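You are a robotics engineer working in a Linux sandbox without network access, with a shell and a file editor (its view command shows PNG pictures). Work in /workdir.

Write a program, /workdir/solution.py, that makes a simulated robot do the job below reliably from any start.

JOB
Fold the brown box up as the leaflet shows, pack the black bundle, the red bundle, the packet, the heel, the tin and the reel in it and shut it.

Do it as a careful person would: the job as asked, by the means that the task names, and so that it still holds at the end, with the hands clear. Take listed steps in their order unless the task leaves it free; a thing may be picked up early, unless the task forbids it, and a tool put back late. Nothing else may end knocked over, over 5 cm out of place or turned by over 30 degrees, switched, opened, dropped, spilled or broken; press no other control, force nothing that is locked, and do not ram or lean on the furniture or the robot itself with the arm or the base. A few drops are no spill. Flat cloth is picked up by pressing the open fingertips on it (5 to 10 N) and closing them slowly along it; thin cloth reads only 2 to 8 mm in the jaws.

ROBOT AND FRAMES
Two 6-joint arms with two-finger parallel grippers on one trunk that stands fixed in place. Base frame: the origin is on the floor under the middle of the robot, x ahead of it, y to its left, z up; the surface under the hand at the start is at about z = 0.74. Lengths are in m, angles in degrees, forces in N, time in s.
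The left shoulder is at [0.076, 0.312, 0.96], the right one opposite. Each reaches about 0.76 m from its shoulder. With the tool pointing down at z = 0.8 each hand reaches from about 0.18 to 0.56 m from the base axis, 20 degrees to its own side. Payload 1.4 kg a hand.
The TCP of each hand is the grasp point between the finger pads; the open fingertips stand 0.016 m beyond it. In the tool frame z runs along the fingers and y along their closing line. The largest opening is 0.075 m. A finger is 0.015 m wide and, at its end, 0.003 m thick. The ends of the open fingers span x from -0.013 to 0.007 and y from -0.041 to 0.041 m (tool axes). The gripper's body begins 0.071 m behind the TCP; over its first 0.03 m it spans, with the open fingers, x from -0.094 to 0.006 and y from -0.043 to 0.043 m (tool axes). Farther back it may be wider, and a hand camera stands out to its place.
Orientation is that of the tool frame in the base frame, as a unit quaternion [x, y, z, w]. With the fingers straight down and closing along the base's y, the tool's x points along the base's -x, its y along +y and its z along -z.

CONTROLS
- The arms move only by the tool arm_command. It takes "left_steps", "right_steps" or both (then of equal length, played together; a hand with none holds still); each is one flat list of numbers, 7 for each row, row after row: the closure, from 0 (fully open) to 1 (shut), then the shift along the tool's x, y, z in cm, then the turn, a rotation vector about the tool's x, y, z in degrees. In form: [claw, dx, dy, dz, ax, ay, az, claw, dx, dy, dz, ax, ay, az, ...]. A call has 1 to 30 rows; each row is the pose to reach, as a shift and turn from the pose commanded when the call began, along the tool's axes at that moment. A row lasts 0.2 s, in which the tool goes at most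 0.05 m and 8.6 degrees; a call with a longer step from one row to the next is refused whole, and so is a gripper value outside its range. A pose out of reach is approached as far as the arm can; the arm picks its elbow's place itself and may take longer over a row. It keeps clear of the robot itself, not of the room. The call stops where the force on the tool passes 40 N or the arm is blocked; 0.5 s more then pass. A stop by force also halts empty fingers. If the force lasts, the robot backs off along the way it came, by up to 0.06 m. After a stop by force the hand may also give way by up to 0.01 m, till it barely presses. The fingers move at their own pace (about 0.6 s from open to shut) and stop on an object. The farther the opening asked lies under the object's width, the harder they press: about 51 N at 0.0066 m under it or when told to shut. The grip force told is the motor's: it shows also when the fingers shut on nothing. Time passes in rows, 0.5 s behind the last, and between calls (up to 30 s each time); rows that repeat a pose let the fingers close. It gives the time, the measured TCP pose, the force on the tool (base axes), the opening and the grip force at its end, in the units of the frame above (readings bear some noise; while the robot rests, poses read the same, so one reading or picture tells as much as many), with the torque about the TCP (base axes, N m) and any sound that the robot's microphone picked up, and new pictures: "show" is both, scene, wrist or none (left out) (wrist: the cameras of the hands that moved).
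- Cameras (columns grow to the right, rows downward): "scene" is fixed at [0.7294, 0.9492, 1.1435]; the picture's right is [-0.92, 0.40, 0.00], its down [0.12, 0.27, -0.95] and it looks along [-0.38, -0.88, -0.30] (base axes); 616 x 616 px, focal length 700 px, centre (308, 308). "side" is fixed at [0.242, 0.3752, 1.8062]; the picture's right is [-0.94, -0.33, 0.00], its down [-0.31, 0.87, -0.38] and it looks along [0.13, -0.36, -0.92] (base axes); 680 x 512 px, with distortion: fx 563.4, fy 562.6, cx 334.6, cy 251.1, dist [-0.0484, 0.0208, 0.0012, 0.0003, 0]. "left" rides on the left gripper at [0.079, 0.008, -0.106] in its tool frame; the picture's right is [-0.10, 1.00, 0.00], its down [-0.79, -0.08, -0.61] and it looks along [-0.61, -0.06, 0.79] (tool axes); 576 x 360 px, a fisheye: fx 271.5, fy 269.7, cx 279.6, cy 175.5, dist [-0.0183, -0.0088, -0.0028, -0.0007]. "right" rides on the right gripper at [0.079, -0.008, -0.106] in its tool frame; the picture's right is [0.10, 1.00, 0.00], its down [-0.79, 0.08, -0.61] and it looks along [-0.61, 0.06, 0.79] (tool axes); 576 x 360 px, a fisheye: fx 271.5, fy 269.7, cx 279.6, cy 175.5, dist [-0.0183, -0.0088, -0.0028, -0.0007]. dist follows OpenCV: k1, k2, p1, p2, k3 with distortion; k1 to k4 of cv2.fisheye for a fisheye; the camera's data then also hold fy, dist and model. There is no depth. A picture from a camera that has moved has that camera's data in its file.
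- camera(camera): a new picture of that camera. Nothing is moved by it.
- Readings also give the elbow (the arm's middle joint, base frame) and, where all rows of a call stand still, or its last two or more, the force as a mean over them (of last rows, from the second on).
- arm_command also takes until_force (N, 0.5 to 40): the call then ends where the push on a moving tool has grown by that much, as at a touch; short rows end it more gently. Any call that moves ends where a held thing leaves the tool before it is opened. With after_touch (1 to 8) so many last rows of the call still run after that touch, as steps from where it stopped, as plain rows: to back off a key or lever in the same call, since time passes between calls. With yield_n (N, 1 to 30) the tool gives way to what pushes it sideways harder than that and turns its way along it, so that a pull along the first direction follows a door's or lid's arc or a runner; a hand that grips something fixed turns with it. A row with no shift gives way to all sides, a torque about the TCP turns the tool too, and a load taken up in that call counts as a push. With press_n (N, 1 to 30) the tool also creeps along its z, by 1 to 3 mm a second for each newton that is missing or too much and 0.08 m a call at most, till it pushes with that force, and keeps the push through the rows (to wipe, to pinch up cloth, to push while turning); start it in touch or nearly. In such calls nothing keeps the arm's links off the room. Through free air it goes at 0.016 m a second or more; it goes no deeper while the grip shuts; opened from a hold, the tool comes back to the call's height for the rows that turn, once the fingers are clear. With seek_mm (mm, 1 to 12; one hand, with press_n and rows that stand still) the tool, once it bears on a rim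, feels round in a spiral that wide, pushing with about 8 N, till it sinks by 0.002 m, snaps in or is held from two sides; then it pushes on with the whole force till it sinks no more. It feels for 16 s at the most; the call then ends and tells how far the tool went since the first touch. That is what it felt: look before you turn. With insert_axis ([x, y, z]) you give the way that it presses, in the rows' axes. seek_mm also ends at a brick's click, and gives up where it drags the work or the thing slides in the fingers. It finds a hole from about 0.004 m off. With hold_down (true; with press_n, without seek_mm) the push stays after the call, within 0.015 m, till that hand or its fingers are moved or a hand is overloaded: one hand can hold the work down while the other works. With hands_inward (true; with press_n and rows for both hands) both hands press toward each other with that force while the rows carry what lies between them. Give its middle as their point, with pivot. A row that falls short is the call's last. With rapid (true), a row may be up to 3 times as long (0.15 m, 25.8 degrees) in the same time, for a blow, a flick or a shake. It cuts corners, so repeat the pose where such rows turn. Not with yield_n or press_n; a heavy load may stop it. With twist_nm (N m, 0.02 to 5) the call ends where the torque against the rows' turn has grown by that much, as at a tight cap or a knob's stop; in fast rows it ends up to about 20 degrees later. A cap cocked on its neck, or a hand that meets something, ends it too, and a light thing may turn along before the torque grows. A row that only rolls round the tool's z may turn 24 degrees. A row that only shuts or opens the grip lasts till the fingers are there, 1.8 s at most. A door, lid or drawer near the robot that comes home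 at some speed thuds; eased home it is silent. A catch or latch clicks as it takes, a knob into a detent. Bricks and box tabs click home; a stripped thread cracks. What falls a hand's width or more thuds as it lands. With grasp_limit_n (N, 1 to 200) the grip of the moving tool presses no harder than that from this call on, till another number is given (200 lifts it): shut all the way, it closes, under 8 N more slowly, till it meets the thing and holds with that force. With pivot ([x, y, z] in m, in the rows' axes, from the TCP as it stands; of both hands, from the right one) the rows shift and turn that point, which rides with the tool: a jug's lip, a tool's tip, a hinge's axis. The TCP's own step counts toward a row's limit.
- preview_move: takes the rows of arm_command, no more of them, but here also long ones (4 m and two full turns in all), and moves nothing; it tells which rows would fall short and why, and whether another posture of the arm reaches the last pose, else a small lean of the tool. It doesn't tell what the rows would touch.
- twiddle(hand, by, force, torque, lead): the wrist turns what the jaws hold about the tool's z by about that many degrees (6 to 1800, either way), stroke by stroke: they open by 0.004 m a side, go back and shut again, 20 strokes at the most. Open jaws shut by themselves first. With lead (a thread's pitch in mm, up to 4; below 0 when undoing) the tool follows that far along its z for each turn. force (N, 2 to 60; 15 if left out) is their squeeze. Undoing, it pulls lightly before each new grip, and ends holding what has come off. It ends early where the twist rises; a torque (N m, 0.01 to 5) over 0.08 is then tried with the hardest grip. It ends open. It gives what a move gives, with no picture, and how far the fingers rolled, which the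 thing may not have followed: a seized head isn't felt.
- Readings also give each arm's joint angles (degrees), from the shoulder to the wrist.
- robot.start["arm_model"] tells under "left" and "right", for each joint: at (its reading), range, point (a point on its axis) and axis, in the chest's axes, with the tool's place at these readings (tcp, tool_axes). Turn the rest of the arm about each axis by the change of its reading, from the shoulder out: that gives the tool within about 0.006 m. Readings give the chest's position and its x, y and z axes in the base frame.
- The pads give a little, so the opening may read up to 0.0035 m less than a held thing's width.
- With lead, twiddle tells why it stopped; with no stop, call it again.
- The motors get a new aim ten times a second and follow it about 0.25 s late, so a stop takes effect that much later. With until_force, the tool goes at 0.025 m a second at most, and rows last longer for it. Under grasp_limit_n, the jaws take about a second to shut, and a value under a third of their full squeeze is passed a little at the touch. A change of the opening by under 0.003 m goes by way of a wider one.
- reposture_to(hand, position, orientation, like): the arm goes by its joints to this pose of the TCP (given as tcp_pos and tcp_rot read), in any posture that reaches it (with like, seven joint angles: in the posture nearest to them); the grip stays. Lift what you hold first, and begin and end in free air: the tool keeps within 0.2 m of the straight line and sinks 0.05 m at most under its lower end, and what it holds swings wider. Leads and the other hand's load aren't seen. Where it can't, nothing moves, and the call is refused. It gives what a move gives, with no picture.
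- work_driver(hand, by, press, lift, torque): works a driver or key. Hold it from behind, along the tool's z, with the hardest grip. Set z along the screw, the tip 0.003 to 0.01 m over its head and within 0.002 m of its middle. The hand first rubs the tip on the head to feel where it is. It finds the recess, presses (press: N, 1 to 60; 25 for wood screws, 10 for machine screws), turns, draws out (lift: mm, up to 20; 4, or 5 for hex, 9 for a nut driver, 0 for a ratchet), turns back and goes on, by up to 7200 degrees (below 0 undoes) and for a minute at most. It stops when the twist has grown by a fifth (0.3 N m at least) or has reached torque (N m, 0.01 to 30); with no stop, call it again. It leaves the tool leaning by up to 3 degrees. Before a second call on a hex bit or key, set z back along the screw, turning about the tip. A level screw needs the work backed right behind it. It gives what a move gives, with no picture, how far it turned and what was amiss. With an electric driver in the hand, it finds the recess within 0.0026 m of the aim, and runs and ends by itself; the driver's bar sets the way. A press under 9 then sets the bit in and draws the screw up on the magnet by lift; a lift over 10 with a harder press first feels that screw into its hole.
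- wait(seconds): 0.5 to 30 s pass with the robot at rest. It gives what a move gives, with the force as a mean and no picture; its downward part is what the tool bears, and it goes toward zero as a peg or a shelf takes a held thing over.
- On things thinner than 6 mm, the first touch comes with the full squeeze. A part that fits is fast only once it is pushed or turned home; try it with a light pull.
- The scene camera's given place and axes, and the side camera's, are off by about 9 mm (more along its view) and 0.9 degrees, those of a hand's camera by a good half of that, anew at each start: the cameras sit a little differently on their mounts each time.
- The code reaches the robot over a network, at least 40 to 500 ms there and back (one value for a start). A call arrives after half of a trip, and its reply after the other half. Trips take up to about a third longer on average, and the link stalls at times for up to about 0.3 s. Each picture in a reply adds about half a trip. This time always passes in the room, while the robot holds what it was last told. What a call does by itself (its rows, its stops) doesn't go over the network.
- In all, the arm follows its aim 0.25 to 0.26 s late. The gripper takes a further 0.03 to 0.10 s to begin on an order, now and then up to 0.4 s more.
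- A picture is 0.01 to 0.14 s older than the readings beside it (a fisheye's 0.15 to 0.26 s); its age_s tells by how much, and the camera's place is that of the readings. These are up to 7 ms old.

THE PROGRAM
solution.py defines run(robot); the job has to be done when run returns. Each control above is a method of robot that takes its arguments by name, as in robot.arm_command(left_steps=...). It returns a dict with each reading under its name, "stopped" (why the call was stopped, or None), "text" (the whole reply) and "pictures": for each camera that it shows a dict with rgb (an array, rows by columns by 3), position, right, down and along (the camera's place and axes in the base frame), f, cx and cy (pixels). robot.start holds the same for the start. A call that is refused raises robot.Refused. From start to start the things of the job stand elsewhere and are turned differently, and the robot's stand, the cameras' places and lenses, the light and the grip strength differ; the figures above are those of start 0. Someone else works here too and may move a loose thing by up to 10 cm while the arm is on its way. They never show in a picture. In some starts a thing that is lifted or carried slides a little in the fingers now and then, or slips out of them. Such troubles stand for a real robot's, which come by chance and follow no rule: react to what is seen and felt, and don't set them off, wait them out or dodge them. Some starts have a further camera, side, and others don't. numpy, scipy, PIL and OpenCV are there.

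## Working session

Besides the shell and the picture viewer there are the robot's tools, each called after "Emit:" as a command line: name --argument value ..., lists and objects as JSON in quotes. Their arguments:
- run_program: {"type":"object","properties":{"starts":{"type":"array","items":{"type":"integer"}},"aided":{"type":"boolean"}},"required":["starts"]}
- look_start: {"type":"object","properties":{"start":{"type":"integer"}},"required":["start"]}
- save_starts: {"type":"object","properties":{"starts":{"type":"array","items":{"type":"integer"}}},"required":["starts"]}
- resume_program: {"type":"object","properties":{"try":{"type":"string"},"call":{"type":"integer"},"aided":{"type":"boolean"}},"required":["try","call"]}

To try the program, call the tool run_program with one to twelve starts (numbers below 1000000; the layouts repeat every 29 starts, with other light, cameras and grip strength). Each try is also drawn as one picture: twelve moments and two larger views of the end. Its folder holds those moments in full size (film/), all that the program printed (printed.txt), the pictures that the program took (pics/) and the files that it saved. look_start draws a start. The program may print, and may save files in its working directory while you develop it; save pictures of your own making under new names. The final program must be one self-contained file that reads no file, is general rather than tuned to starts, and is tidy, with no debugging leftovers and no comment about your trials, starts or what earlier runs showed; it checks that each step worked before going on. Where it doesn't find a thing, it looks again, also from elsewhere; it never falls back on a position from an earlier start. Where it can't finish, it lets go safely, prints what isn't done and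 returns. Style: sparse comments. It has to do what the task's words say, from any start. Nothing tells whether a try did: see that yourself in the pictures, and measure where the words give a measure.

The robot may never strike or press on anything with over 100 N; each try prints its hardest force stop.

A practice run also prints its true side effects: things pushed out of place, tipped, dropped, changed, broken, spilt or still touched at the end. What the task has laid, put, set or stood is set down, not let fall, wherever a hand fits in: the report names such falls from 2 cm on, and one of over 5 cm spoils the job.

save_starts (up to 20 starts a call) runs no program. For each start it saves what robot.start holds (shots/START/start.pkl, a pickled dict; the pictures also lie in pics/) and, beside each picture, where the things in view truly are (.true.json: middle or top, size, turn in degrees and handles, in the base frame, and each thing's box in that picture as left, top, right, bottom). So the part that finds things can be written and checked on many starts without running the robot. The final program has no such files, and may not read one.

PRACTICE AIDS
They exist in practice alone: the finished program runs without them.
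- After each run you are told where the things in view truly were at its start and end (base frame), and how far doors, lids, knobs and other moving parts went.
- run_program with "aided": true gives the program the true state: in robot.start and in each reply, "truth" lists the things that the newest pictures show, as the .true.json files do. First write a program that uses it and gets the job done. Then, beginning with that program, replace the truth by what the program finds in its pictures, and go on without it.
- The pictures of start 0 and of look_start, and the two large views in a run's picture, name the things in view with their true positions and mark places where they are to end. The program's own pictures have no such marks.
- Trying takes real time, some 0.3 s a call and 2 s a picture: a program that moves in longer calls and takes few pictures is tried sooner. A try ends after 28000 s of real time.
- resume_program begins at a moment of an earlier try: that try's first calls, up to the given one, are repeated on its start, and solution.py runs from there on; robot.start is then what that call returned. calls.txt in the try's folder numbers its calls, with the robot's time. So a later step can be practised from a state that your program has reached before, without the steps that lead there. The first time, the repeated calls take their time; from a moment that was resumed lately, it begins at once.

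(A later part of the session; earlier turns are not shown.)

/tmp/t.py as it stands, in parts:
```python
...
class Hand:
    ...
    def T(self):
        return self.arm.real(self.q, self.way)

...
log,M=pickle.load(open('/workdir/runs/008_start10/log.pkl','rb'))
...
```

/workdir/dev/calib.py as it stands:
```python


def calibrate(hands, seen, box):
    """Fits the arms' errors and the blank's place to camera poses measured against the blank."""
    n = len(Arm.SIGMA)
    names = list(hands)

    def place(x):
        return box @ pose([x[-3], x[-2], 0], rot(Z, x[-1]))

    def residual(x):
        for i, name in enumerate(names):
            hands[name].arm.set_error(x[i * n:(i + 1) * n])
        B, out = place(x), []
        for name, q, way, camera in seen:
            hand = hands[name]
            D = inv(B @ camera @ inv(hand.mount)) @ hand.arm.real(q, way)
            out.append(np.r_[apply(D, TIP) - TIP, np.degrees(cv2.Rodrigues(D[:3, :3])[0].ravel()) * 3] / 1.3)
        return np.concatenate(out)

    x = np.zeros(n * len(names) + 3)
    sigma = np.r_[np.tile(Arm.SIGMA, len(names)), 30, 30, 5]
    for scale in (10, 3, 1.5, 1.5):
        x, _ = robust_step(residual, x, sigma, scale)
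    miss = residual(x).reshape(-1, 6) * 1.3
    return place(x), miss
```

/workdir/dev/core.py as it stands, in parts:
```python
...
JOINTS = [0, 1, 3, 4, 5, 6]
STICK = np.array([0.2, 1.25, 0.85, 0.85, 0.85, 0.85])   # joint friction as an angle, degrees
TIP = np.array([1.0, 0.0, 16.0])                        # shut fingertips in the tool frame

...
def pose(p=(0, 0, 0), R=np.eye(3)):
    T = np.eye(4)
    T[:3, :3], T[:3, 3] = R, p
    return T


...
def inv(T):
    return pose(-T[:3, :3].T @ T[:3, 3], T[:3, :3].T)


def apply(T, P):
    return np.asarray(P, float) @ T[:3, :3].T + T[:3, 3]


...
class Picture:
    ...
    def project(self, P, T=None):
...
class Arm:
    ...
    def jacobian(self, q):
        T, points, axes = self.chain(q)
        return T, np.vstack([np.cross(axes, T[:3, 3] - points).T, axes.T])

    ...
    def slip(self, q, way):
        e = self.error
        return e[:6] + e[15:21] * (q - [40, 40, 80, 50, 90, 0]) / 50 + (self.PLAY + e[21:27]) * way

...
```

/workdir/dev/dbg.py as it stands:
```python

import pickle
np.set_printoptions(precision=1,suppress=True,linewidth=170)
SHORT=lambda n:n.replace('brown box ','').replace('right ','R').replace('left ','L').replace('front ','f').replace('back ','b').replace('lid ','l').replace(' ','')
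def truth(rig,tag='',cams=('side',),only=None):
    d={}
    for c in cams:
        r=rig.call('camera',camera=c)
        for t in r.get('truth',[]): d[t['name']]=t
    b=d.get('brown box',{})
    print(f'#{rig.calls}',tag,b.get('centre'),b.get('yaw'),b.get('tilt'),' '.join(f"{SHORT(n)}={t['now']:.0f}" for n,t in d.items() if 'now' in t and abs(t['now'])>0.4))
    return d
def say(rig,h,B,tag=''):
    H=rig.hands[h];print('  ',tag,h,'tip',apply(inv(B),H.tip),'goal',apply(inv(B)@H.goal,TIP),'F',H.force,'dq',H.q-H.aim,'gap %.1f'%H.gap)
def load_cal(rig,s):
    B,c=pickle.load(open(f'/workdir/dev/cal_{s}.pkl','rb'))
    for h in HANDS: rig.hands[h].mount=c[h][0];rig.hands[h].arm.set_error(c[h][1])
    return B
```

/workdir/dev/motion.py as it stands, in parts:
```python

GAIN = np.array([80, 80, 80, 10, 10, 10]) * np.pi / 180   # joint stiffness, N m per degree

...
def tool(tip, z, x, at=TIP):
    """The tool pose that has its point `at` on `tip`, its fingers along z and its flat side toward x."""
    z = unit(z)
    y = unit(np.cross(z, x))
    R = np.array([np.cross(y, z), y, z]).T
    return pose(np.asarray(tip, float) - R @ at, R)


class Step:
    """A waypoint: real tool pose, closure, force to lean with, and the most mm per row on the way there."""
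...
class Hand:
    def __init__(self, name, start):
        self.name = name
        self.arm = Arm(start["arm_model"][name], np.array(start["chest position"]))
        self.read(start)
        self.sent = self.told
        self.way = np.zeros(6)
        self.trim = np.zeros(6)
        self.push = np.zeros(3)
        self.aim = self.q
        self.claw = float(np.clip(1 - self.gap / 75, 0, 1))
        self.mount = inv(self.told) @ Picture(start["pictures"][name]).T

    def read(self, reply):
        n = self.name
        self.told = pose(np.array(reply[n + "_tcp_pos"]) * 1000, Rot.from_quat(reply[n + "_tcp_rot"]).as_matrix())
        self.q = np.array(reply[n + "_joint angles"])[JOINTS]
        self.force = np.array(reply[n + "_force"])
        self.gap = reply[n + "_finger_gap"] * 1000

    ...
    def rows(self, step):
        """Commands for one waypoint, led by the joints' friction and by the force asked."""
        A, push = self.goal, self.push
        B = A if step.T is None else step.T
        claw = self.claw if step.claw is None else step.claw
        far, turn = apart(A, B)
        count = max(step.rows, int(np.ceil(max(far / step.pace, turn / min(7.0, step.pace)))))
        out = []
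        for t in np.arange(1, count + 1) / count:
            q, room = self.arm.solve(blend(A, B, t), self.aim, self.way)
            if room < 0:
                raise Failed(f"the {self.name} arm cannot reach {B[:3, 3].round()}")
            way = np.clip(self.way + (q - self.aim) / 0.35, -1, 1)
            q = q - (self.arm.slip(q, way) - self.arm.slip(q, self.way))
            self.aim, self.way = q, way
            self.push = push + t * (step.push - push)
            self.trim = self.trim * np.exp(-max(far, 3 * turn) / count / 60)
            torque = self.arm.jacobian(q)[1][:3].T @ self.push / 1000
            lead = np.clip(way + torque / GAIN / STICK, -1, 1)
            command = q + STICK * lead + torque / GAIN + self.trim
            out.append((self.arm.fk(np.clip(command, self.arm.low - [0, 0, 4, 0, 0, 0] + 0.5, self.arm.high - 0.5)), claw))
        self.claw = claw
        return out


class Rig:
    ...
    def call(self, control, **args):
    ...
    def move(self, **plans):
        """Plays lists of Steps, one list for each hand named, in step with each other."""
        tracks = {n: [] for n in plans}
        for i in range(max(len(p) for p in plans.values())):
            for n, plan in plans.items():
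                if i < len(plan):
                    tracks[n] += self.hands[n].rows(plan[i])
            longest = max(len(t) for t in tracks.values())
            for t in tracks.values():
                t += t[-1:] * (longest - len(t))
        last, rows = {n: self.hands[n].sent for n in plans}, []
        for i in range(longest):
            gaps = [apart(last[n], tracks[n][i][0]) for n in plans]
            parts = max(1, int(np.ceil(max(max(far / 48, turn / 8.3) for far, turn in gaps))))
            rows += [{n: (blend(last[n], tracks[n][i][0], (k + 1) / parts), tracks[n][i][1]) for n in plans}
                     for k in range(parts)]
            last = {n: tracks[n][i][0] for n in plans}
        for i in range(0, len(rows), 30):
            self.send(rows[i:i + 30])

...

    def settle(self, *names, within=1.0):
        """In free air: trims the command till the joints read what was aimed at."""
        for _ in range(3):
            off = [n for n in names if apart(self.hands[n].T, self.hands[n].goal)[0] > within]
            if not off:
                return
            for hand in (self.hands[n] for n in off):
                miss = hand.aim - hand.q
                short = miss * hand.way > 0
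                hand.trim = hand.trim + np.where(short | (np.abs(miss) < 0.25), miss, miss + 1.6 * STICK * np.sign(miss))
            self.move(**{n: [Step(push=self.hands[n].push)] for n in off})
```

```bash
cd /workdir
python3 - <<'E'
s=open('dev/core.py').read()
s=s.replace("STICK = np.array([0.2, 1.25, 0.85, 0.85, 0.85, 0.85])   # joint friction as an angle, degrees\n","")
open('dev/core.py','w').write(s)
s=open('dev/motion.py').read()
s=s.replace("GAIN = np","STICK = np.array([0.15, 1.2, 0.8, 0.82, 0.85, 0.9])       # joint friction as an angle, degrees\nSAG = np.array([0.0, 0.3, 0.2, 0.0, 0.0, 0.0])\nGAIN = np")
s=s.replace("        self.trim = np.zeros(6)\n","        self.lead = np.zeros(6)\n        self.at = self.q\n")
a=s.index("            way = np.clip(self.way");b=s.index("            out.append(")
s=s[:a]+'''            way = np.clip(self.way + (q - self.aim) / 0.7, -1, 1)
            q = q - (self.arm.slip(q, way) - self.arm.slip(q, self.way))
            self.aim, self.way = q, way
            self.push = push + t * (step.push - push)
            flex = self.arm.jacobian(q)[1][:3].T @ self.push / 1000 / GAIN
            moving = np.abs(q - self.at) > 0.15
            self.lead = np.where(moving, np.sign(q - self.at), self.lead)
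            self.at = np.where(moving, q, self.at)
            command = q + STICK * self.lead + flex - SAG
'''+s[b:]
s=s.replace("        tracks = {n: [] for n in plans}\n","        tracks = {n: [] for n in plans}\n        for n in plans:\n            self.hands[n].at = self.hands[n].q\n")
a=s.index("    def settle")
s=s[:a]
open('dev/motion.py','w').write(s)
E
cat > dev/e1.py <<'E'
def run(robot):
    rig=Rig(robot);B=load_cal(rig,10);L,R=rig.hands['left'],rig.hands['right']
    hold=lambda z:B@tool([0,30,z],[0.3,-0.4,-1],[-1,1,0])
    side=lambda y,z:B@tool([0,y,z],[0,0,-1],[-1,0,0])
    rig.move(left=[Step(hold(80),1),Step(hold(15),pace=15)],right=[Step(side(-168,80),1),Step(side(-168,15),pace=15)])
    rig.move(left=[Step(hold(-3),pace=5)],right=[Step(side(-168,-4),pace=5)])
    say(rig,'left',B);say(rig,'right',B)
    rig.move(left=[Step(pose([0,0,-2])@L.T,push=[0,0,-10],rows=3)]);say(rig,'left',B)
    rig.move(right=[Step(side(-150,-3),pace=3)]);say(rig,'right',B)
    for a in (10,20,35):
        rig.move(right=[Step(side(-106.5-43*np.cos(np.radians(a)),48*np.sin(np.radians(a))),pace=3)]);say(rig,'right',B,a);truth(rig,cams=('right',))
    for y in (-135,-114,-135,-100,-135,-90,-135,-75,-135):
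        rig.move(right=[Step(side(y,28),pace=6)]);truth(rig,y,cams=('right','side'))
    rig.call('wait',seconds=20);truth(rig,y,cams=('side','right'))
E
cat dev/core.py dev/motion.py dev/calib.py dev/dbg.py dev/e1.py > solution.py
```

```text
(no output)
```

Emit:
run_program --starts '[10]' --aided true

```text
start 10: the program ran to its end; ended at 55 s after 40 calls; force stops 0; side effects: fb box is still touched; picture: runs/009_start10/film.png
truly, at the start (base frame, m): brown box middle [0.392, 0.04, 0.741], turned -90.0 degrees; black bundle middle [0.257, 0.29, 0.75], turned 21.0 degrees; brown box inside top [0.393, 0.04, 0.743], turned -90.0 degrees; red bundle middle [0.434, -0.251, 0.75], turned -116.0 degrees; packet middle [0.478, 0.25, 0.751], turned 163.0 degrees; heel middle [0.68, -0.226, 0.751], turned 73.0 degrees; tin middle [0.585, -0.205, 0.75], turned -2.0 degrees; reel middle [0.565, 0.24, 0.755], turned 147.0 degrees; yellow duster middle [0.373, -0.577, 0.74]; pink sock middle [0.64, -0.682, 0.743]; brown box left front ear middle [0.287, 0.172, 0.741], turned to -0.0 degrees (shut 90.0, open 0.0); brown box left side middle [0.392, 0.171, 0.741], turned to 0.0 degrees (shut 90.0, open 0.0)
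truly, at the end (base frame, m): brown box middle [0.391, 0.04, 0.741], turned -91.0 degrees; black bundle middle [0.257, 0.29, 0.75], turned 21.0 degrees; brown box inside top [0.392, 0.04, 0.743], turned -91.0 degrees; red bundle middle [0.434, -0.251, 0.75], turned -116.0 degrees; packet middle [0.478, 0.25, 0.751], turned 163.0 degrees; heel middle [0.68, -0.226, 0.751], turned 73.0 degrees; tin middle [0.585, -0.205, 0.75], turned -2.0 degrees; reel middle [0.565, 0.24, 0.755], turned 147.0 degrees; brown box right side middle [0.388, -0.091, 0.742], turned to 0.9 degrees (shut 90.0, open 0.0); brown box left side middle [0.393, 0.172, 0.742], turned to 0.0 degrees (shut 90.0, open 0.0); brown box right back ear middle [0.492, -0.092, 0.742], turned to 0.0 degrees (shut 90.0, open 0.0); brown box front wall middle [0.287, 0.042, 0.741], turned to 0.0 degrees (shut 90.0, open 0.0); brown box back wall middle [0.494, 0.039, 0.741], turned to 0.0 degrees (shut 90.0, open 0.0); brown box right front ear middle [0.283, -0.089, 0.742], turned to -0.0 degrees (shut 90.0, open 0.0); brown box wall top middle [0.259, 0.043, 0.742], turned to -0.0 degrees (shut 90.0, open 0.0); brown box left front ear middle [0.288, 0.173, 0.742], turned to -0.0 degrees (shut 90.0, open 0.0)
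truly, parts that move: brown box left front ear turns from 90 (shut) to 0 (open) degrees: -0 at the start, -0 to -0 on the way, -0 at the end; brown box left side turns from 90 (shut) to 0 (open) degrees: 0 at the start, 0 to 0 on the way, 0 at the end; brown box right side turns from 90 (shut) to 0 (open) degrees: 0 at the start, 0 to 1 on the way, 0.9 at the end; brown box front wall turns from 90 (shut) to 0 (open) degrees: -0 at the start, -0 to -0 on the way, 0 at the end; brown box right back ear turns from 90 (shut) to 0 (open) degrees: 0 at the start, 0 to 0 on the way, 0 at the end; brown box right front ear turns from 90 (shut) to 0 (open) degrees: -0 at the start, -0 to -0 on the way, -0 at the end; brown box back wall turns from 90 (shut) to 0 (open) degrees: -0 at the start, -0 to -0 on the way, 0 at the end; brown box wall top turns from 90 (shut) to 0 (open) degrees: -0 at the start, -0 to -0 on the way, -0 at the end
    left tip [-0.8 29.5  3.7] goal [-0. 30. -3.] F [-1.4  2.   6.4] dq [ 0.1 -1.2 -0.1  1.3  0.   0. ] gap 0.0
    right tip [   2.1 -167.8   -2.4] goal [   0. -168.   -4.] F [ 1.6 -0.3  1.2] dq [ 0.1  0.2 -0.8  0.6  0.3 -0.5] gap 0.2
    left tip [ 0.4 28.5  3.8] goal [-0.8 29.5  1.7] F [ 1.8 -2.   8.5] dq [-0.  -0.3  0.1 -0.3 -0.1 -0.2] gap 0.0
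    right tip [   5.1 -159.8   -1.9] goal [   0. -150.   -3.] F [-1.2 -4.3 -0.2] dq [-1.  -0.2 -0.1  0.2  1.3 -0.3] gap 0.2
   10 right tip [   1.2 -152.5    7. ] goal [   0.  -148.8    8.3] F [ 0.6  0.3 -1.9] dq [-0.3  0.6 -0.8  0.8  0.6  0.2] gap 0.2
#6  [0.391, 0.04, 0.741] -91.0 0 Rside=1
   20 right tip [   0.5 -146.7   16.3] goal [   0.  -146.9   16.4] F [-0.6 -0.1 -0.9] dq [-0.   0.3 -0.5  0.3 -0.1 -0.4] gap 0.2
#8  [0.391, 0.04, 0.741] -91.0 0 Rside=1
   35 right tip [  -0.8 -141.5   27.6] goal [   0.  -141.7   27.5] F [-0.2 -0.8 -1.7] dq [-0.1 -0.1  0.3 -0.1 -0.3  0.5] gap 0.2
#10  [0.391, 0.04, 0.741] -91.0 0 Rside=1
#13 -135 [0.391, 0.04, 0.741] -91.0 0 Rside=1
#16 -114 [0.391, 0.04, 0.741] -91.0 0 Rside=1
#19 -135 [0.391, 0.04, 0.741] -91.0 0 Rside=1
#22 -100 [0.391, 0.04, 0.741] -91.0 0 Rside=1
#25 -135 [0.391, 0.04, 0.741] -91.0 0 Rside=1
#28 -90 [0.391, 0.04, 0.741] -91.0 0 Rside=1
#31 -135 [0.391, 0.04, 0.741] -91.0 0 Rside=1
#34 -75 [0.391, 0.04, 0.741] -91.0 0 Rside=1
#37 -135 [0.391, 0.04, 0.741] -91.0 0 Rside=1
#40 -135 [0.391, 0.04, 0.741] -91.0 0 Rside=1
```

```bash
cd /workdir; cat > dev/e1.py <<'E'
def run(robot):
    rig=Rig(robot);B=load_cal(rig,10);L,R=rig.hands['left'],rig.hands['right']
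    hold=lambda z:B@tool([0,0,z],[0.3,-0.4,-1],[-1,1,0])
    rig.move(left=[Step(hold(80),1),Step(hold(15),pace=15),Step(hold(-3),pace=5)])
    rig.move(left=[Step(pose([0,0,-2])@L.T,push=[0,0,-18],rows=3)]);say(rig,'left',B)
    for claw,t,deep in ((1,25,10),(0,10,10),(0,25,10),(0,45,10),(0,25,20),(1,25,20),(0,45,20)):
        s,c=np.sin(np.radians(t)),np.cos(np.radians(t))
        at=np.array([1,-37.5 if claw==0 else 3,16])
        side=lambda y,z:B@tool([0,y,z],[0,s,-c],[-1,0,0],at)
        rig.move(right=[Step(side(-166,40),claw),Step(side(-166,15),pace=15),Step(side(-166,-3),pace=5),Step(side(-156+deep,-1),pace=3)])
        print(claw,t,deep,apply(inv(B)@R.T,at),R.force)
        for a in (5,12,25):
            r=49.5-deep
            rig.move(right=[Step(side(-106.5-r*np.cos(np.radians(a)),49*np.sin(np.radians(a))+2),pace=2)])
            d=truth(rig,str((apply(inv(B)@R.T,at),R.force)),cams=('right',))
        rig.move(right=[Step(side(-180,30),pace=8),Step(side(-180,60))])
        d=truth(rig,'free',cams=('right',))
        if d.get('brown box right side',{'now':10})['now']>2:
            dn=lambda y,z:B@tool([0,y,z],[0,0,-1],[-1,0,0])
            rig.move(right=[Step(dn(-130,70),1),Step(dn(-135,20),pace=8),Step(dn(-145,-3),pace=5),Step(dn(-145,40),pace=10)])
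E
cat dev/core.py dev/motion.py dev/calib.py dev/dbg.py dev/e1.py > solution.py
```

```text
(no output)
```

Emit:
run_program --starts '[10]' --aided true

```text
start 10: the program ran to its end; ended at 88 s after 65 calls; force stops 0; side effects: fb box is still touched; picture: runs/010_start10/film.png
truly, at the start (base frame, m): brown box middle [0.392, 0.04, 0.741], turned -90.0 degrees; black bundle middle [0.257, 0.29, 0.75], turned 21.0 degrees; brown box inside top [0.393, 0.04, 0.743], turned -90.0 degrees; red bundle middle [0.434, -0.251, 0.75], turned -116.0 degrees; packet middle [0.478, 0.25, 0.751], turned 163.0 degrees; heel middle [0.68, -0.226, 0.751], turned 73.0 degrees; tin middle [0.585, -0.205, 0.75], turned -2.0 degrees; reel middle [0.565, 0.24, 0.755], turned 147.0 degrees; yellow duster middle [0.373, -0.577, 0.74]; pink sock middle [0.64, -0.682, 0.743]; brown box left front ear middle [0.287, 0.172, 0.741], turned to -0.0 degrees (shut 90.0, open 0.0); brown box left side middle [0.392, 0.171, 0.741], turned to 0.0 degrees (shut 90.0, open 0.0)
truly, at the end (base frame, m): brown box middle [0.39, 0.045, 0.741], turned -90.0 degrees; black bundle middle [0.257, 0.29, 0.75], turned 21.0 degrees; brown box inside top [0.392, 0.045, 0.743], turned -90.0 degrees; red bundle middle [0.434, -0.251, 0.75], turned -116.0 degrees; packet middle [0.478, 0.25, 0.751], turned 163.0 degrees; heel middle [0.68, -0.226, 0.751], turned 73.0 degrees; tin middle [0.585, -0.205, 0.75], turned -2.0 degrees; reel middle [0.565, 0.24, 0.755], turned 147.0 degrees; brown box front wall middle [0.287, 0.045, 0.741], turned to 0.0 degrees (shut 90.0, open 0.0); brown box back wall middle [0.494, 0.044, 0.741], turned to 0.0 degrees (shut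 90.0, open 0.0); brown box right side middle [0.39, -0.086, 0.742], turned to 0.1 degrees (shut 90.0, open 0.0); brown box left side middle [0.391, 0.176, 0.742], turned to 0.1 degrees (shut 90.0, open 0.0); brown box wall top middle [0.259, 0.046, 0.741], turned to -0.0 degrees (shut 90.0, open 0.0); brown box right back ear middle [0.493, -0.087, 0.742], turned to 0.0 degrees (shut 90.0, open 0.0); brown box right front ear middle [0.285, -0.086, 0.742], turned to 0.0 degrees (shut 90.0, open 0.0); brown box inner wall middle [0.231, 0.046, 0.741], turned to -0.0 degrees (shut 90.0, open 0.0)
truly, parts that move: brown box left front ear turns from 90 (shut) to 0 (open) degrees: -0 at the start, -0 to -0 on the way, 0 at the end; brown box left side turns from 90 (shut) to 0 (open) degrees: 0 at the start, 0 to 0.1 on the way, 0.1 at the end; brown box front wall turns from 90 (shut) to 0 (open) degrees: 0 at the start, 0 to 0 on the way, 0 at the end; brown box back wall turns from 90 (shut) to 0 (open) degrees: 0 at the start, 0 to 0 on the way, 0 at the end; brown box wall top turns from 90 (shut) to 0 (open) degrees: -0 at the start, -0 to -0 on the way, -0 at the end; brown box right side turns from 90 (shut) to 0 (open) degrees: 0 at the start, 0 to 0.8 on the way, 0.1 at the end; brown box inner wall turns from 90 (shut) to 0 (open) degrees: -0 at the start, -0 to -0 on the way, -0 at the end; brown box left back ear turns from 90 (shut) to 0 (open) degrees: 0 at the start, 0 to 0 on the way, 0 at the end
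90.0 0 
#7 (array([   1.4, -145.3,   11.8]), array([ 0.9,  0.2, -1.3])) [0.392, 0.04, 0.741] -90.0 0 
#9 (array([   1.5, -142.5,   23.8]), array([-0.8,  0.3, -0.8])) [0.392, 0.04, 0.741] -90.0 0 
#11 free [0.392, 0.04, 0.741] -90.0 0 
0 10 10 [   1.3 -151.4    1.6] [-1.6 -0.9  1.7]
#14 (array([  -0.8, -145.7,    6.9]), array([ 0.5,  0.9, -1.5])) [0.392, 0.04, 0.741] -90.0 0 
#16 (array([  -0.3, -145.9,   12. ]), array([ 0.1, -0.2, -1.4])) [0.392, 0.04, 0.741] -90.0 0 
#18 (array([   0.3, -143.9,   20.7]), array([ 0.4, -0.5, -1.7])) [0.392, 0.04, 0.741] -90.0 0 
#20 free [0.392, 0.04, 0.741] -90.0 0 
0 25 10 [   6.6 -151.9    2. ] [-1.4 -2.   3. ]
#23 (array([  -0.5, -145.7,    6. ]), array([ 0.7,  1. , -0.1])) [0.392, 0.04, 0.741] -90.0 0 
#25 (array([   2.2, -145.2,   12.2]), array([-0.2, -0.3, -1.2])) [0.392, 0.04, 0.741] -90.0 0 
#27 (array([   1.8, -142.5,   23.8]), array([ 0.1, -1.2, -1.6])) [0.392, 0.04, 0.741] -90.0 0 
#29 free [0.392, 0.04, 0.741] -90.0 0 
0 45 10 [   0.3 -158.3   -1.7] [ 0.3 -5.9  6.7]
#32 (array([   0.8, -148.5,    5.8]), array([-0.8,  0.6, -0.5])) [0.392, 0.04, 0.741] -90.0 0 
#34 (array([   0.2, -145.2,   13.2]), array([ 1.7,  0. , -1.2])) [0.392, 0.04, 0.741] -90.0 0 
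#36 (array([   1.4, -143. ,   23.7]), array([ 0. ,  0.2, -1.7])) [0.392, 0.04, 0.741] -90.0 0 
#38 free [0.392, 0.04, 0.741] -90.0 0 
0 25 20 [   3.9 -154.9   -0.4] [-1.6 -4.9  2.5]
#41 (array([  -1.5, -153.1,    2.1]), array([ 0.5, -3.1, -1.3])) [0.392, 0.04, 0.741] -90.0 0 
#43 (array([   1.9, -136.5,   12.7]), array([-0.2, -0.4, -0.8])) [0.392, 0.04, 0.741] -90.0 0 
#45 (array([   2.2, -132.9,   23.5]), array([ 0.8, -0.5, -1.4])) [0.392, 0.04, 0.741] -90.0 0 
#47 free [0.392, 0.04, 0.741] -90.0 0 
1 25 20 [   5.9 -155.3   -0.1] [-0.5 -6.6  7.3]
#50 (array([  -0.2, -154.3,    0.8]), array([ 2.6, -4.2, -1.5])) [0.391, 0.041, 0.741] -90.0 0 
#52 (array([  -2.8, -140.8,   10.1]), array([-0.6,  0. , -0.5])) [0.391, 0.041, 0.741] -90.0 0 Rside=1
#54 (array([   0.1, -132.8,   23.5]), array([-0.8,  0.1, -0.7])) [0.391, 0.041, 0.741] -90.0 0 Rside=1
#56 free [0.391, 0.041, 0.741] -90.0 0 Rside=1
0 45 20 [   3.2 -152.4   -1.2] [-1.4 -6.5  4.9]
#59 (array([  -0.7, -151.2,    1. ]), array([ 2.1, -5.3, -0.7])) [0.391, 0.045, 0.741] -90.0 0 Rside=0
#61 (array([  -0.3, -135.6,   14.1]), array([ 0.1, -0.2, -0.9])) [0.39, 0.045, 0.741] -90.0 0 
#63 (array([   1.6, -133.9,   24.5]), array([ 0.2, -0.2, -1.5])) [0.39, 0.045, 0.741] -90.0 0 
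#65 free [0.39, 0.045, 0.741] -90.0 0
```

```bash
cd /workdir; sed 's/array//g' runs/010_start10/printed.txt | head -22
```

```text
    left tip [-4.4 -0.9  1.4] goal [-0.  -0.4  1.7] F [ 0.7 -3.1 14.6] dq [ 0.3 -0.3  0.6 -0.1 -0.2  0.4] gap 0.0
1 25 10 [   1.9 -157.4   -0.9] [-2.4 -4.1  4.5]
#5 (([  -0.4, -145.4,    8.6]), ([-0.8,  0.2, -0.8])) [0.392, 0.04, 0.741] -90.0 0 
#7 (([   1.4, -145.3,   11.8]), ([ 0.9,  0.2, -1.3])) [0.392, 0.04, 0.741] -90.0 0 
#9 (([   1.5, -142.5,   23.8]), ([-0.8,  0.3, -0.8])) [0.392, 0.04, 0.741] -90.0 0 
#11 free [0.392, 0.04, 0.741] -90.0 0 
0 10 10 [   1.3 -151.4    1.6] [-1.6 -0.9  1.7]
#14 (([  -0.8, -145.7,    6.9]), ([ 0.5,  0.9, -1.5])) [0.392, 0.04, 0.741] -90.0 0 
#16 (([  -0.3, -145.9,   12. ]), ([ 0.1, -0.2, -1.4])) [0.392, 0.04, 0.741] -90.0 0 
#18 (([   0.3, -143.9,   20.7]), ([ 0.4, -0.5, -1.7])) [0.392, 0.04, 0.741] -90.0 0 
#20 free [0.392, 0.04, 0.741] -90.0 0 
0 25 10 [   6.6 -151.9    2. ] [-1.4 -2.   3. ]
#23 (([  -0.5, -145.7,    6. ]), ([ 0.7,  1. , -0.1])) [0.392, 0.04, 0.741] -90.0 0 
#25 (([   2.2, -145.2,   12.2]), ([-0.2, -0.3, -1.2])) [0.392, 0.04, 0.741] -90.0 0 
#27 (([   1.8, -142.5,   23.8]), ([ 0.1, -1.2, -1.6])) [0.392, 0.04, 0.741] -90.0 0 
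#29 free [0.392, 0.04, 0.741] -90.0 0 
0 45 10 [   0.3 -158.3   -1.7] [ 0.3 -5.9  6.7]
#32 (([   0.8, -148.5,    5.8]), ([-0.8,  0.6, -0.5])) [0.392, 0.04, 0.741] -90.0 0 
#34 (([   0.2, -145.2,   13.2]), ([ 1.7,  0. , -1.2])) [0.392, 0.04, 0.741] -90.0 0 
#36 (([   1.4, -143. ,   23.7]), ([ 0. ,  0.2, -1.7])) [0.392, 0.04, 0.741] -90.0 0 
#38 free [0.392, 0.04, 0.741] -90.0 0 
0 25 20 [   3.9 -154.9   -0.4] [-1.6 -4.9  2.5]
```

```bash
cd /workdir
cat > dev/e1.py <<'E'
def run(robot):
    rig=Rig(robot);B=load_cal(rig,10);L,R=rig.hands['left'],rig.hands['right']
    hold=lambda z:B@tool([0,149,z],[0.3,-0.2,-1],[-1,1,0])
    rig.move(left=[Step(hold(80),1),Step(hold(15),pace=15),Step(hold(-3),pace=5)])
    rig.move(left=[Step(pose([0,0,-2])@L.T,push=[0,0,-12],rows=3)]);say(rig,'left',B)
    for claw,t,deep in ((0,45,8),(0,25,8),(1,25,8),(1,0,8)):
        s,c=np.sin(np.radians(t)),np.cos(np.radians(t))
        at=np.array([1,-37.5 if claw==0 else 3,16])
        side=lambda y,z:B@tool([0,y,z],[0,s,-c],[-1,0,0],at)
        rig.move(right=[Step(side(-166,40),claw),Step(side(-166,15),pace=15),Step(side(-166,-3),pace=5),Step(side(-156+deep,-3),pace=3)])
        print(claw,t,deep,apply(inv(B)@R.T,at),R.force)
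        for z in (3,8,16):
            rig.move(right=[Step(side(-156+deep,z),pace=2)])
            d=truth(rig,f'{apply(inv(B)@R.T,at)} {R.force}',cams=('right',));print(d['brown box right side']['centre'][2])
        rig.move(right=[Step(side(-180,20),pace=8),Step(side(-180,60))])
E
cat dev/core.py dev/motion.py dev/calib.py dev/dbg.py dev/e1.py > solution.py
```

```text
(no output)
```

Emit:
run_program --starts '[10]' --aided true

```text
start 10: the program ran to its end; ended at 50 s after 34 calls; force stops 0; side effects: fb box left side is still touched; picture: runs/011_start10/film.png
truly, at the start (base frame, m): brown box middle [0.392, 0.04, 0.741], turned -90.0 degrees; black bundle middle [0.257, 0.29, 0.75], turned 21.0 degrees; brown box inside top [0.393, 0.04, 0.743], turned -90.0 degrees; red bundle middle [0.434, -0.251, 0.75], turned -116.0 degrees; packet middle [0.478, 0.25, 0.751], turned 163.0 degrees; heel middle [0.68, -0.226, 0.751], turned 73.0 degrees; tin middle [0.585, -0.205, 0.75], turned -2.0 degrees; reel middle [0.565, 0.24, 0.755], turned 147.0 degrees; yellow duster middle [0.373, -0.577, 0.74]; pink sock middle [0.64, -0.682, 0.743]; brown box left front ear middle [0.287, 0.172, 0.741], turned to -0.0 degrees (shut 90.0, open 0.0); brown box left side middle [0.392, 0.171, 0.741], turned to 0.0 degrees (shut 90.0, open 0.0)
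truly, at the end (base frame, m): brown box middle [0.389, 0.041, 0.742], turned -91.0 degrees; black bundle middle [0.257, 0.29, 0.75], turned 21.0 degrees; brown box inside top [0.391, 0.041, 0.743], turned -91.0 degrees; red bundle middle [0.434, -0.251, 0.75], turned -116.0 degrees; packet middle [0.478, 0.25, 0.751], turned 163.0 degrees; heel middle [0.68, -0.226, 0.751], turned 73.0 degrees; tin middle [0.585, -0.205, 0.75], turned -2.0 degrees; reel middle [0.565, 0.24, 0.755], turned 147.0 degrees; brown box left side middle [0.392, 0.172, 0.741], turned to -0.1 degrees (shut 90.0, open 0.0); brown box right side middle [0.387, -0.09, 0.742], turned to -0.0 degrees (shut 90.0, open 0.0); brown box left front ear middle [0.287, 0.174, 0.742], turned to 0.1 degrees (shut 90.0, open 0.0); brown box left back ear middle [0.495, 0.171, 0.742], turned to 0.1 degrees (shut 90.0, open 0.0); brown box right back ear middle [0.491, -0.091, 0.742], turned to 0.0 degrees (shut 90.0, open 0.0); brown box right front ear middle [0.282, -0.088, 0.742], turned to 0.0 degrees (shut 90.0, open 0.0); brown box front wall middle [0.286, 0.043, 0.741], turned to 0.0 degrees (shut 90.0, open 0.0); brown box back wall middle [0.493, 0.04, 0.742], turned to -0.0 degrees (shut 90.0, open 0.0)
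truly, parts that move: brown box left front ear turns from 90 (shut) to 0 (open) degrees: -0 at the start, -0 to 0.1 on the way, 0.1 at the end; brown box left side turns from 90 (shut) to 0 (open) degrees: 0 at the start, -0.1 to 0 on the way, -0.1 at the end; brown box left back ear turns from 90 (shut) to 0 (open) degrees: 0.1 at the start, 0.1 to 0.1 on the way, 0.1 at the end; brown box front wall turns from 90 (shut) to 0 (open) degrees: 0 at the start, 0 to 0 on the way, 0 at the end; brown box back wall turns from 90 (shut) to 0 (open) degrees: 0 at the start, 0 to 0 on the way, -0 at the end; brown box wall top turns from 90 (shut) to 0 (open) degrees: 0 at the start, 0 to 0 on the way, 0 at the end; brown box left lid wing turns from 90 (shut) to 0 (open) degrees: 0 at the start, 0 to 0 on the way, 0 at the end; brown box inner wall turns from 90 (shut) to 0 (open) degrees: 0 at the start, 0 to 0 on the way, 0 at the end
    left tip [ -0.5 148.8   2.9] goal [ -1.2 149.9   1.2] F [ 0.8 -1.9  8.9] dq [ 0.1 -0.4  0.1 -0.2 -0.   0.1] gap 0.0
0 45 8 [   1.1 -160.1   -1.6] [ 0.  -6.5  9. ]
#5 [  -2.8 -156.3    0.1] [ 0.6 -2.4 -1.2] [0.39, 0.041, 0.742] -91.0 0 
0.742
#7 [   1.7 -149.8    8.2] [ 0.1  0.6 -1.1] [0.39, 0.041, 0.742] -91.0 0 
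0.741
#9 [   0.6 -149.2   16.1] [ 1.8 -0.2 -1.3] [0.39, 0.041, 0.742] -91.0 0 
0.741
0 25 8 [   4.5 -154.9   -0.8] [-2.9 -3.5  2.6]
#13 [  -2.5 -154.     1.3] [ 2.5 -0.6 -0.4] [0.39, 0.041, 0.742] -91.0 0 
0.742
#15 [   0.3 -146.5    9.6] [-0.1  0.1 -0.9] [0.39, 0.041, 0.742] -91.0 0 
0.741
#17 [   0.1 -148.7   14.4] [ 0.8 -0.5 -0.6] [0.39, 0.041, 0.742] -91.0 0 
0.741
1 25 8 [   4.5 -155.8   -1.1] [-3.1 -3.3  3.8]
#21 [  -0.9 -154.5    1.3] [ 1.1 -1.4 -1.1] [0.39, 0.041, 0.742] -91.0 0 
0.742
#23 [  -2.  -149.1    5.8] [ 1.2 -0.3 -0.8] [0.39, 0.041, 0.742] -91.0 0 
0.742
#25 [  -3.  -149.7   14. ] [ 0.6  0.3 -1. ] [0.39, 0.041, 0.742] -91.0 0 
0.742
1 0 8 [   1.5 -153.7   -1.7] [-2.4 -1.8  1.8]
#29 [   0.1 -152.     2.6] [ 0.4 -1.2 -1.6] [0.39, 0.041, 0.742] -91.0 0 
0.742
#31 [  -0.8 -148.9    7.5] [ 2.2  0.7 -0.7] [0.39, 0.041, 0.742] -91.0 0 
0.741
#33 [   0.  -148.4   15.6] [ 0.4 -0.2 -1.2] [0.389, 0.041, 0.742] -91.0 0 
0.742
```

```bash
cd /workdir; cat > dev/mont.py <<'E'
import sys,cv2,numpy as np,glob
# usage: mont.py run cols scale crop(x0,y0,x1,y1|-) names...
run=glob.glob(f'/workdir/runs/{sys.argv[1]}*')[0];cols=int(sys.argv[2]);sc=float(sys.argv[3]);crop=sys.argv[4];T=[]
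for n in sys.argv[5:]:
    for f in sorted(glob.glob(f'{run}/pics/{n}.png') or glob.glob(f'{run}/{n}.png')):
        im=cv2.imread(f)
        if crop!='-': x0,y0,x1,y1=map(int,crop.split(','));im=im[y0:y1,x0:x1]
        im=cv2.resize(im,None,fx=sc,fy=sc,interpolation=cv2.INTER_CUBIC if sc>1 else cv2.INTER_AREA)
        cv2.putText(im,f.split('/')[-1][:-4],(3,14),0,0.5,(0,255,255));T.append(im)
h=max(t.shape[0] for t in T);w=max(t.shape[1] for t in T);M=np.zeros((h*((len(T)+cols-1)//cols),w*min(cols,len(T)),3),np.uint8)
for i,t in enumerate(T): M[i//cols*h:i//cols*h+t.shape[0],i%cols*w:i%cols*w+t.shape[1]]=t
cv2.imwrite('/tmp/a.png',M)
E
python3 dev/mont.py 011 4 3 170,90,320,210 005_right 007_right 013_right 015_right 021_right 023_right 029_right 031_right
```

```text
(no output)
```

View /tmp/a.png

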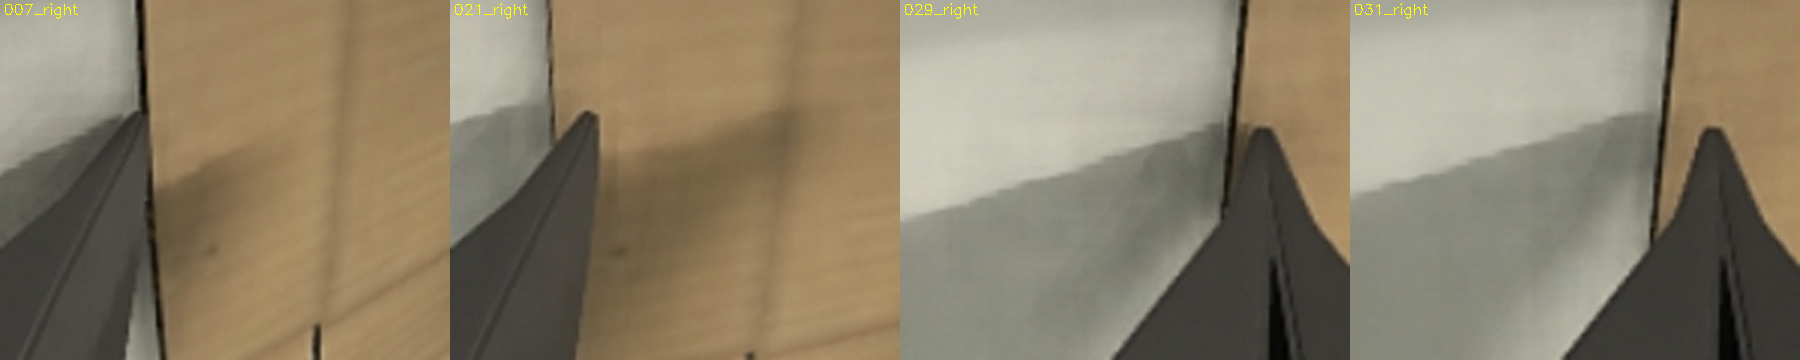

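```bash
cd /workdir; ls runs/011_start10/pics/*.png | xargs -n1 basename | tr '\n' ' '; cat > dev/e1.py <<'E'
def run(robot):
    rig=Rig(robot);B=load_cal(rig,10);L,R=rig.hands['left'],rig.hands['right']
    hold=lambda z:B@tool([0,149,z],[0.3,-0.2,-1],[-1,1,0])
    rig.move(left=[Step(hold(80),1),Step(hold(15),pace=15),Step(hold(-3),pace=5)])
    rig.move(left=[Step(pose([0,0,-2])@L.T,push=[0,0,-20],rows=3)]);say(rig,'left',B)
    T=[]
    for claw,t,deep in ((0,50,16),(1,0,16)):
        s,c=np.sin(np.radians(t)),np.cos(np.radians(t))
        at=np.array([1,-37.5 if claw==0 else 3,16])
        side=lambda y,z:B@tool([0,y,z],[0,s,-c],[-1,0,0],at)
        rig.move(right=[Step(side(-166,40),claw),Step(side(-166,15),pace=15)])
        for y,z in [(-166,-4),(-156,-4),(-156+deep,-4)]+[(-156+deep,z) for z in (-2,0,2,4,6,8,12)]:
            rig.move(right=[Step(side(y,z),pace=2)])
            r=rig.call('camera',camera='right');d={t['name']:t for t in r['truth']};im=r['pictures']['right']['rgb']
            u=Picture(r['pictures']['right']).project(at,R.mount).astype(int)
            T.append(cv2.resize(im[u[1]-30:u[1]+30,u[0]-25:u[0]+25],None,fx=4,fy=4,interpolation=cv2.INTER_CUBIC))
            print(y,z,apply(inv(B)@R.T,at),R.force,d['brown box right side']['centre'],d['brown box right side']['now'])
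        rig.move(right=[Step(side(-180,20),pace=8),Step(side(-180,60))])
    cv2.imwrite('m.png',np.vstack([np.hstack(T[:10]),np.hstack(T[10:])])[...,::-1])
E
cat dev/core.py dev/motion.py dev/calib.py dev/dbg.py dev/e1.py > solution.py
```

```text
000_left.png 000_right.png 000_scene.png 000_side.png 007_right.png 009_right.png 011_right.png 017_right.png 019_right.png 021_right.png 026_right.png 029_right.png 031_right.png 036_right.png 038_right.png 040_right.png 
```

Emit:
run_program --starts '[10]' --aided true

```text
start 10: the program ran to its end; ended at 47 s after 46 calls; force stops 0; side effects: fb box left side is still touched; picture: runs/012_start10/film.png
truly, at the start (base frame, m): brown box middle [0.392, 0.04, 0.741], turned -90.0 degrees; black bundle middle [0.257, 0.29, 0.75], turned 21.0 degrees; brown box inside top [0.393, 0.04, 0.743], turned -90.0 degrees; red bundle middle [0.434, -0.251, 0.75], turned -116.0 degrees; packet middle [0.478, 0.25, 0.751], turned 163.0 degrees; heel middle [0.68, -0.226, 0.751], turned 73.0 degrees; tin middle [0.585, -0.205, 0.75], turned -2.0 degrees; reel middle [0.565, 0.24, 0.755], turned 147.0 degrees; yellow duster middle [0.373, -0.577, 0.74]; pink sock middle [0.64, -0.682, 0.743]; brown box left front ear middle [0.287, 0.172, 0.741], turned to -0.0 degrees (shut 90.0, open 0.0); brown box left side middle [0.392, 0.171, 0.741], turned to 0.0 degrees (shut 90.0, open 0.0)
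truly, at the end (base frame, m): brown box middle [0.39, 0.042, 0.742], turned -91.0 degrees; black bundle middle [0.257, 0.29, 0.75], turned 21.0 degrees; brown box inside top [0.391, 0.042, 0.743], turned -91.0 degrees; red bundle middle [0.434, -0.251, 0.75], turned -116.0 degrees; packet middle [0.478, 0.25, 0.751], turned 163.0 degrees; heel middle [0.68, -0.226, 0.751], turned 73.0 degrees; tin middle [0.585, -0.205, 0.75], turned -2.0 degrees; reel middle [0.565, 0.24, 0.755], turned 147.0 degrees; brown box left side middle [0.391, 0.173, 0.741], turned to -0.1 degrees (shut 90.0, open 0.0); brown box right side middle [0.388, -0.089, 0.742], turned to 0.3 degrees (shut 90.0, open 0.0); brown box left front ear middle [0.287, 0.174, 0.742], turned to 0.2 degrees (shut 90.0, open 0.0); brown box left back ear middle [0.495, 0.172, 0.742], turned to 0.2 degrees (shut 90.0, open 0.0); brown box right back ear middle [0.491, -0.09, 0.742], turned to -0.0 degrees (shut 90.0, open 0.0); brown box right front ear middle [0.283, -0.088, 0.742], turned to -0.0 degrees (shut 90.0, open 0.0); brown box front wall middle [0.286, 0.043, 0.742], turned to 0.0 degrees (shut 90.0, open 0.0); brown box back wall middle [0.493, 0.041, 0.742], turned to -0.0 degrees (shut 90.0, open 0.0)
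truly, parts that move: brown box left front ear turns from 90 (shut) to 0 (open) degrees: -0 at the start, -0 to 0.2 on the way, 0.2 at the end; brown box left side turns from 90 (shut) to 0 (open) degrees: 0 at the start, -0.1 to 0.7 on the way, -0.1 at the end; brown box left back ear turns from 90 (shut) to 0 (open) degrees: 0.1 at the start, 0.1 to 0.2 on the way, 0.2 at the end; brown box front wall turns from 90 (shut) to 0 (open) degrees: 0 at the start, 0 to 0 on the way, 0 at the end; brown box back wall turns from 90 (shut) to 0 (open) degrees: 0 at the start, 0 to 0 on the way, -0 at the end; brown box wall top turns from 90 (shut) to 0 (open) degrees: 0 at the start, 0 to 0 on the way, 0 at the end; brown box left lid wing turns from 90 (shut) to 0 (open) degrees: 0 at the start, 0 to 0 on the way, 0 at the end; brown box inner wall turns from 90 (shut) to 0 (open) degrees: 0 at the start, 0 to 0 on the way, 0 at the end
    left tip [ -2.5 148.9   1.7] goal [ -1.1 150.5   1.2] F [ 0.9 -2.1 15. ] dq [ 0.1 -0.4  0.5 -0.5 -0.4  0.2] gap 0.0
-166 -4 [   1.6 -166.8   -2.4] [-1.  -0.7  1.8] [0.391, -0.091, 0.742] -0.0
-156 -4 [   2.3 -162.5   -2.2] [ 0.4 -1.7  2.9] [0.391, -0.091, 0.742] -0.0
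-140 -4 [   2.4 -156.9   -1.3] [  0.1 -10.4  10. ] [0.391, -0.091, 0.742] 0.0
-140 -2 [   3.4 -157.2   -1.2] [ 0.5 -9.9  9.3] [0.391, -0.091, 0.742] 0.0
-140 0 [   3.1 -156.9   -1.3] [ 0.9 -8.4  7.9] [0.391, -0.091, 0.742] 0.0
-140 2 [   4.5 -155.7    0.2] [ 2.5 -6.5  1. ] [0.391, -0.09, 0.741] -0.0
-140 4 [   4.9 -155.8   -0.3] [-0.5 -6.7  2.1] [0.391, -0.09, 0.741] -0.0
-140 6 [   4.4 -155.1    1. ] [ 0.8 -5.8 -1.3] [0.389, -0.09, 0.742] 0.1
-140 8 [   3.5 -155.3    0.7] [ 3.  -6.1 -0.8] [0.389, -0.09, 0.742] 0.1
-140 12 [   4.  -155.1    4.8] [-0.2 -4.8 -1.5] [0.389, -0.089, 0.745] 0.2
-166 -4 [   1.4 -167.4   -3.3] [-0.4 -0.1  4.3] [0.389, -0.089, 0.742] 0.3
-156 -4 [   0.7 -155.7   -1.4] [-3.1 -1.2 -0.1] [0.389, -0.089, 0.742] 0.3
-140 -4 [   2.2 -151.8   -1.7] [-1.7 -3.6  1.1] [0.389, -0.089, 0.742] 0.3
-140 -2 [   1.3 -152.1   -1.8] [ 1.7 -3.1  3.9] [0.389, -0.089, 0.742] 0.3
-140 0 [   1.6 -151.9   -1.1] [ 1.9 -1.1 -0.8] [0.389, -0.089, 0.742] 0.3
-140 2 [   1.7 -151.8   -0.1] [ 0.7 -2.5 -1.3] [0.388, -0.089, 0.742] 0.3
-140 4 [   2.1 -151.6    2.2] [ 1.3 -2.2 -1.9] [0.388, -0.089, 0.745] 0.3
-140 6 [   2.4 -151.4    5.3] [ 1.4 -1.8 -1.4] [0.388, -0.089, 0.747] 0.3
-140 8 [   1.5 -151.4    6.5] [ 0.8 -2.8 -1.7] [0.388, -0.089, 0.748] 0.3
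-140 12 [   1.7 -151.1   10.2] [ 0.5 -3.  -1.9] [0.388, -0.089, 0.751] 0.3
```

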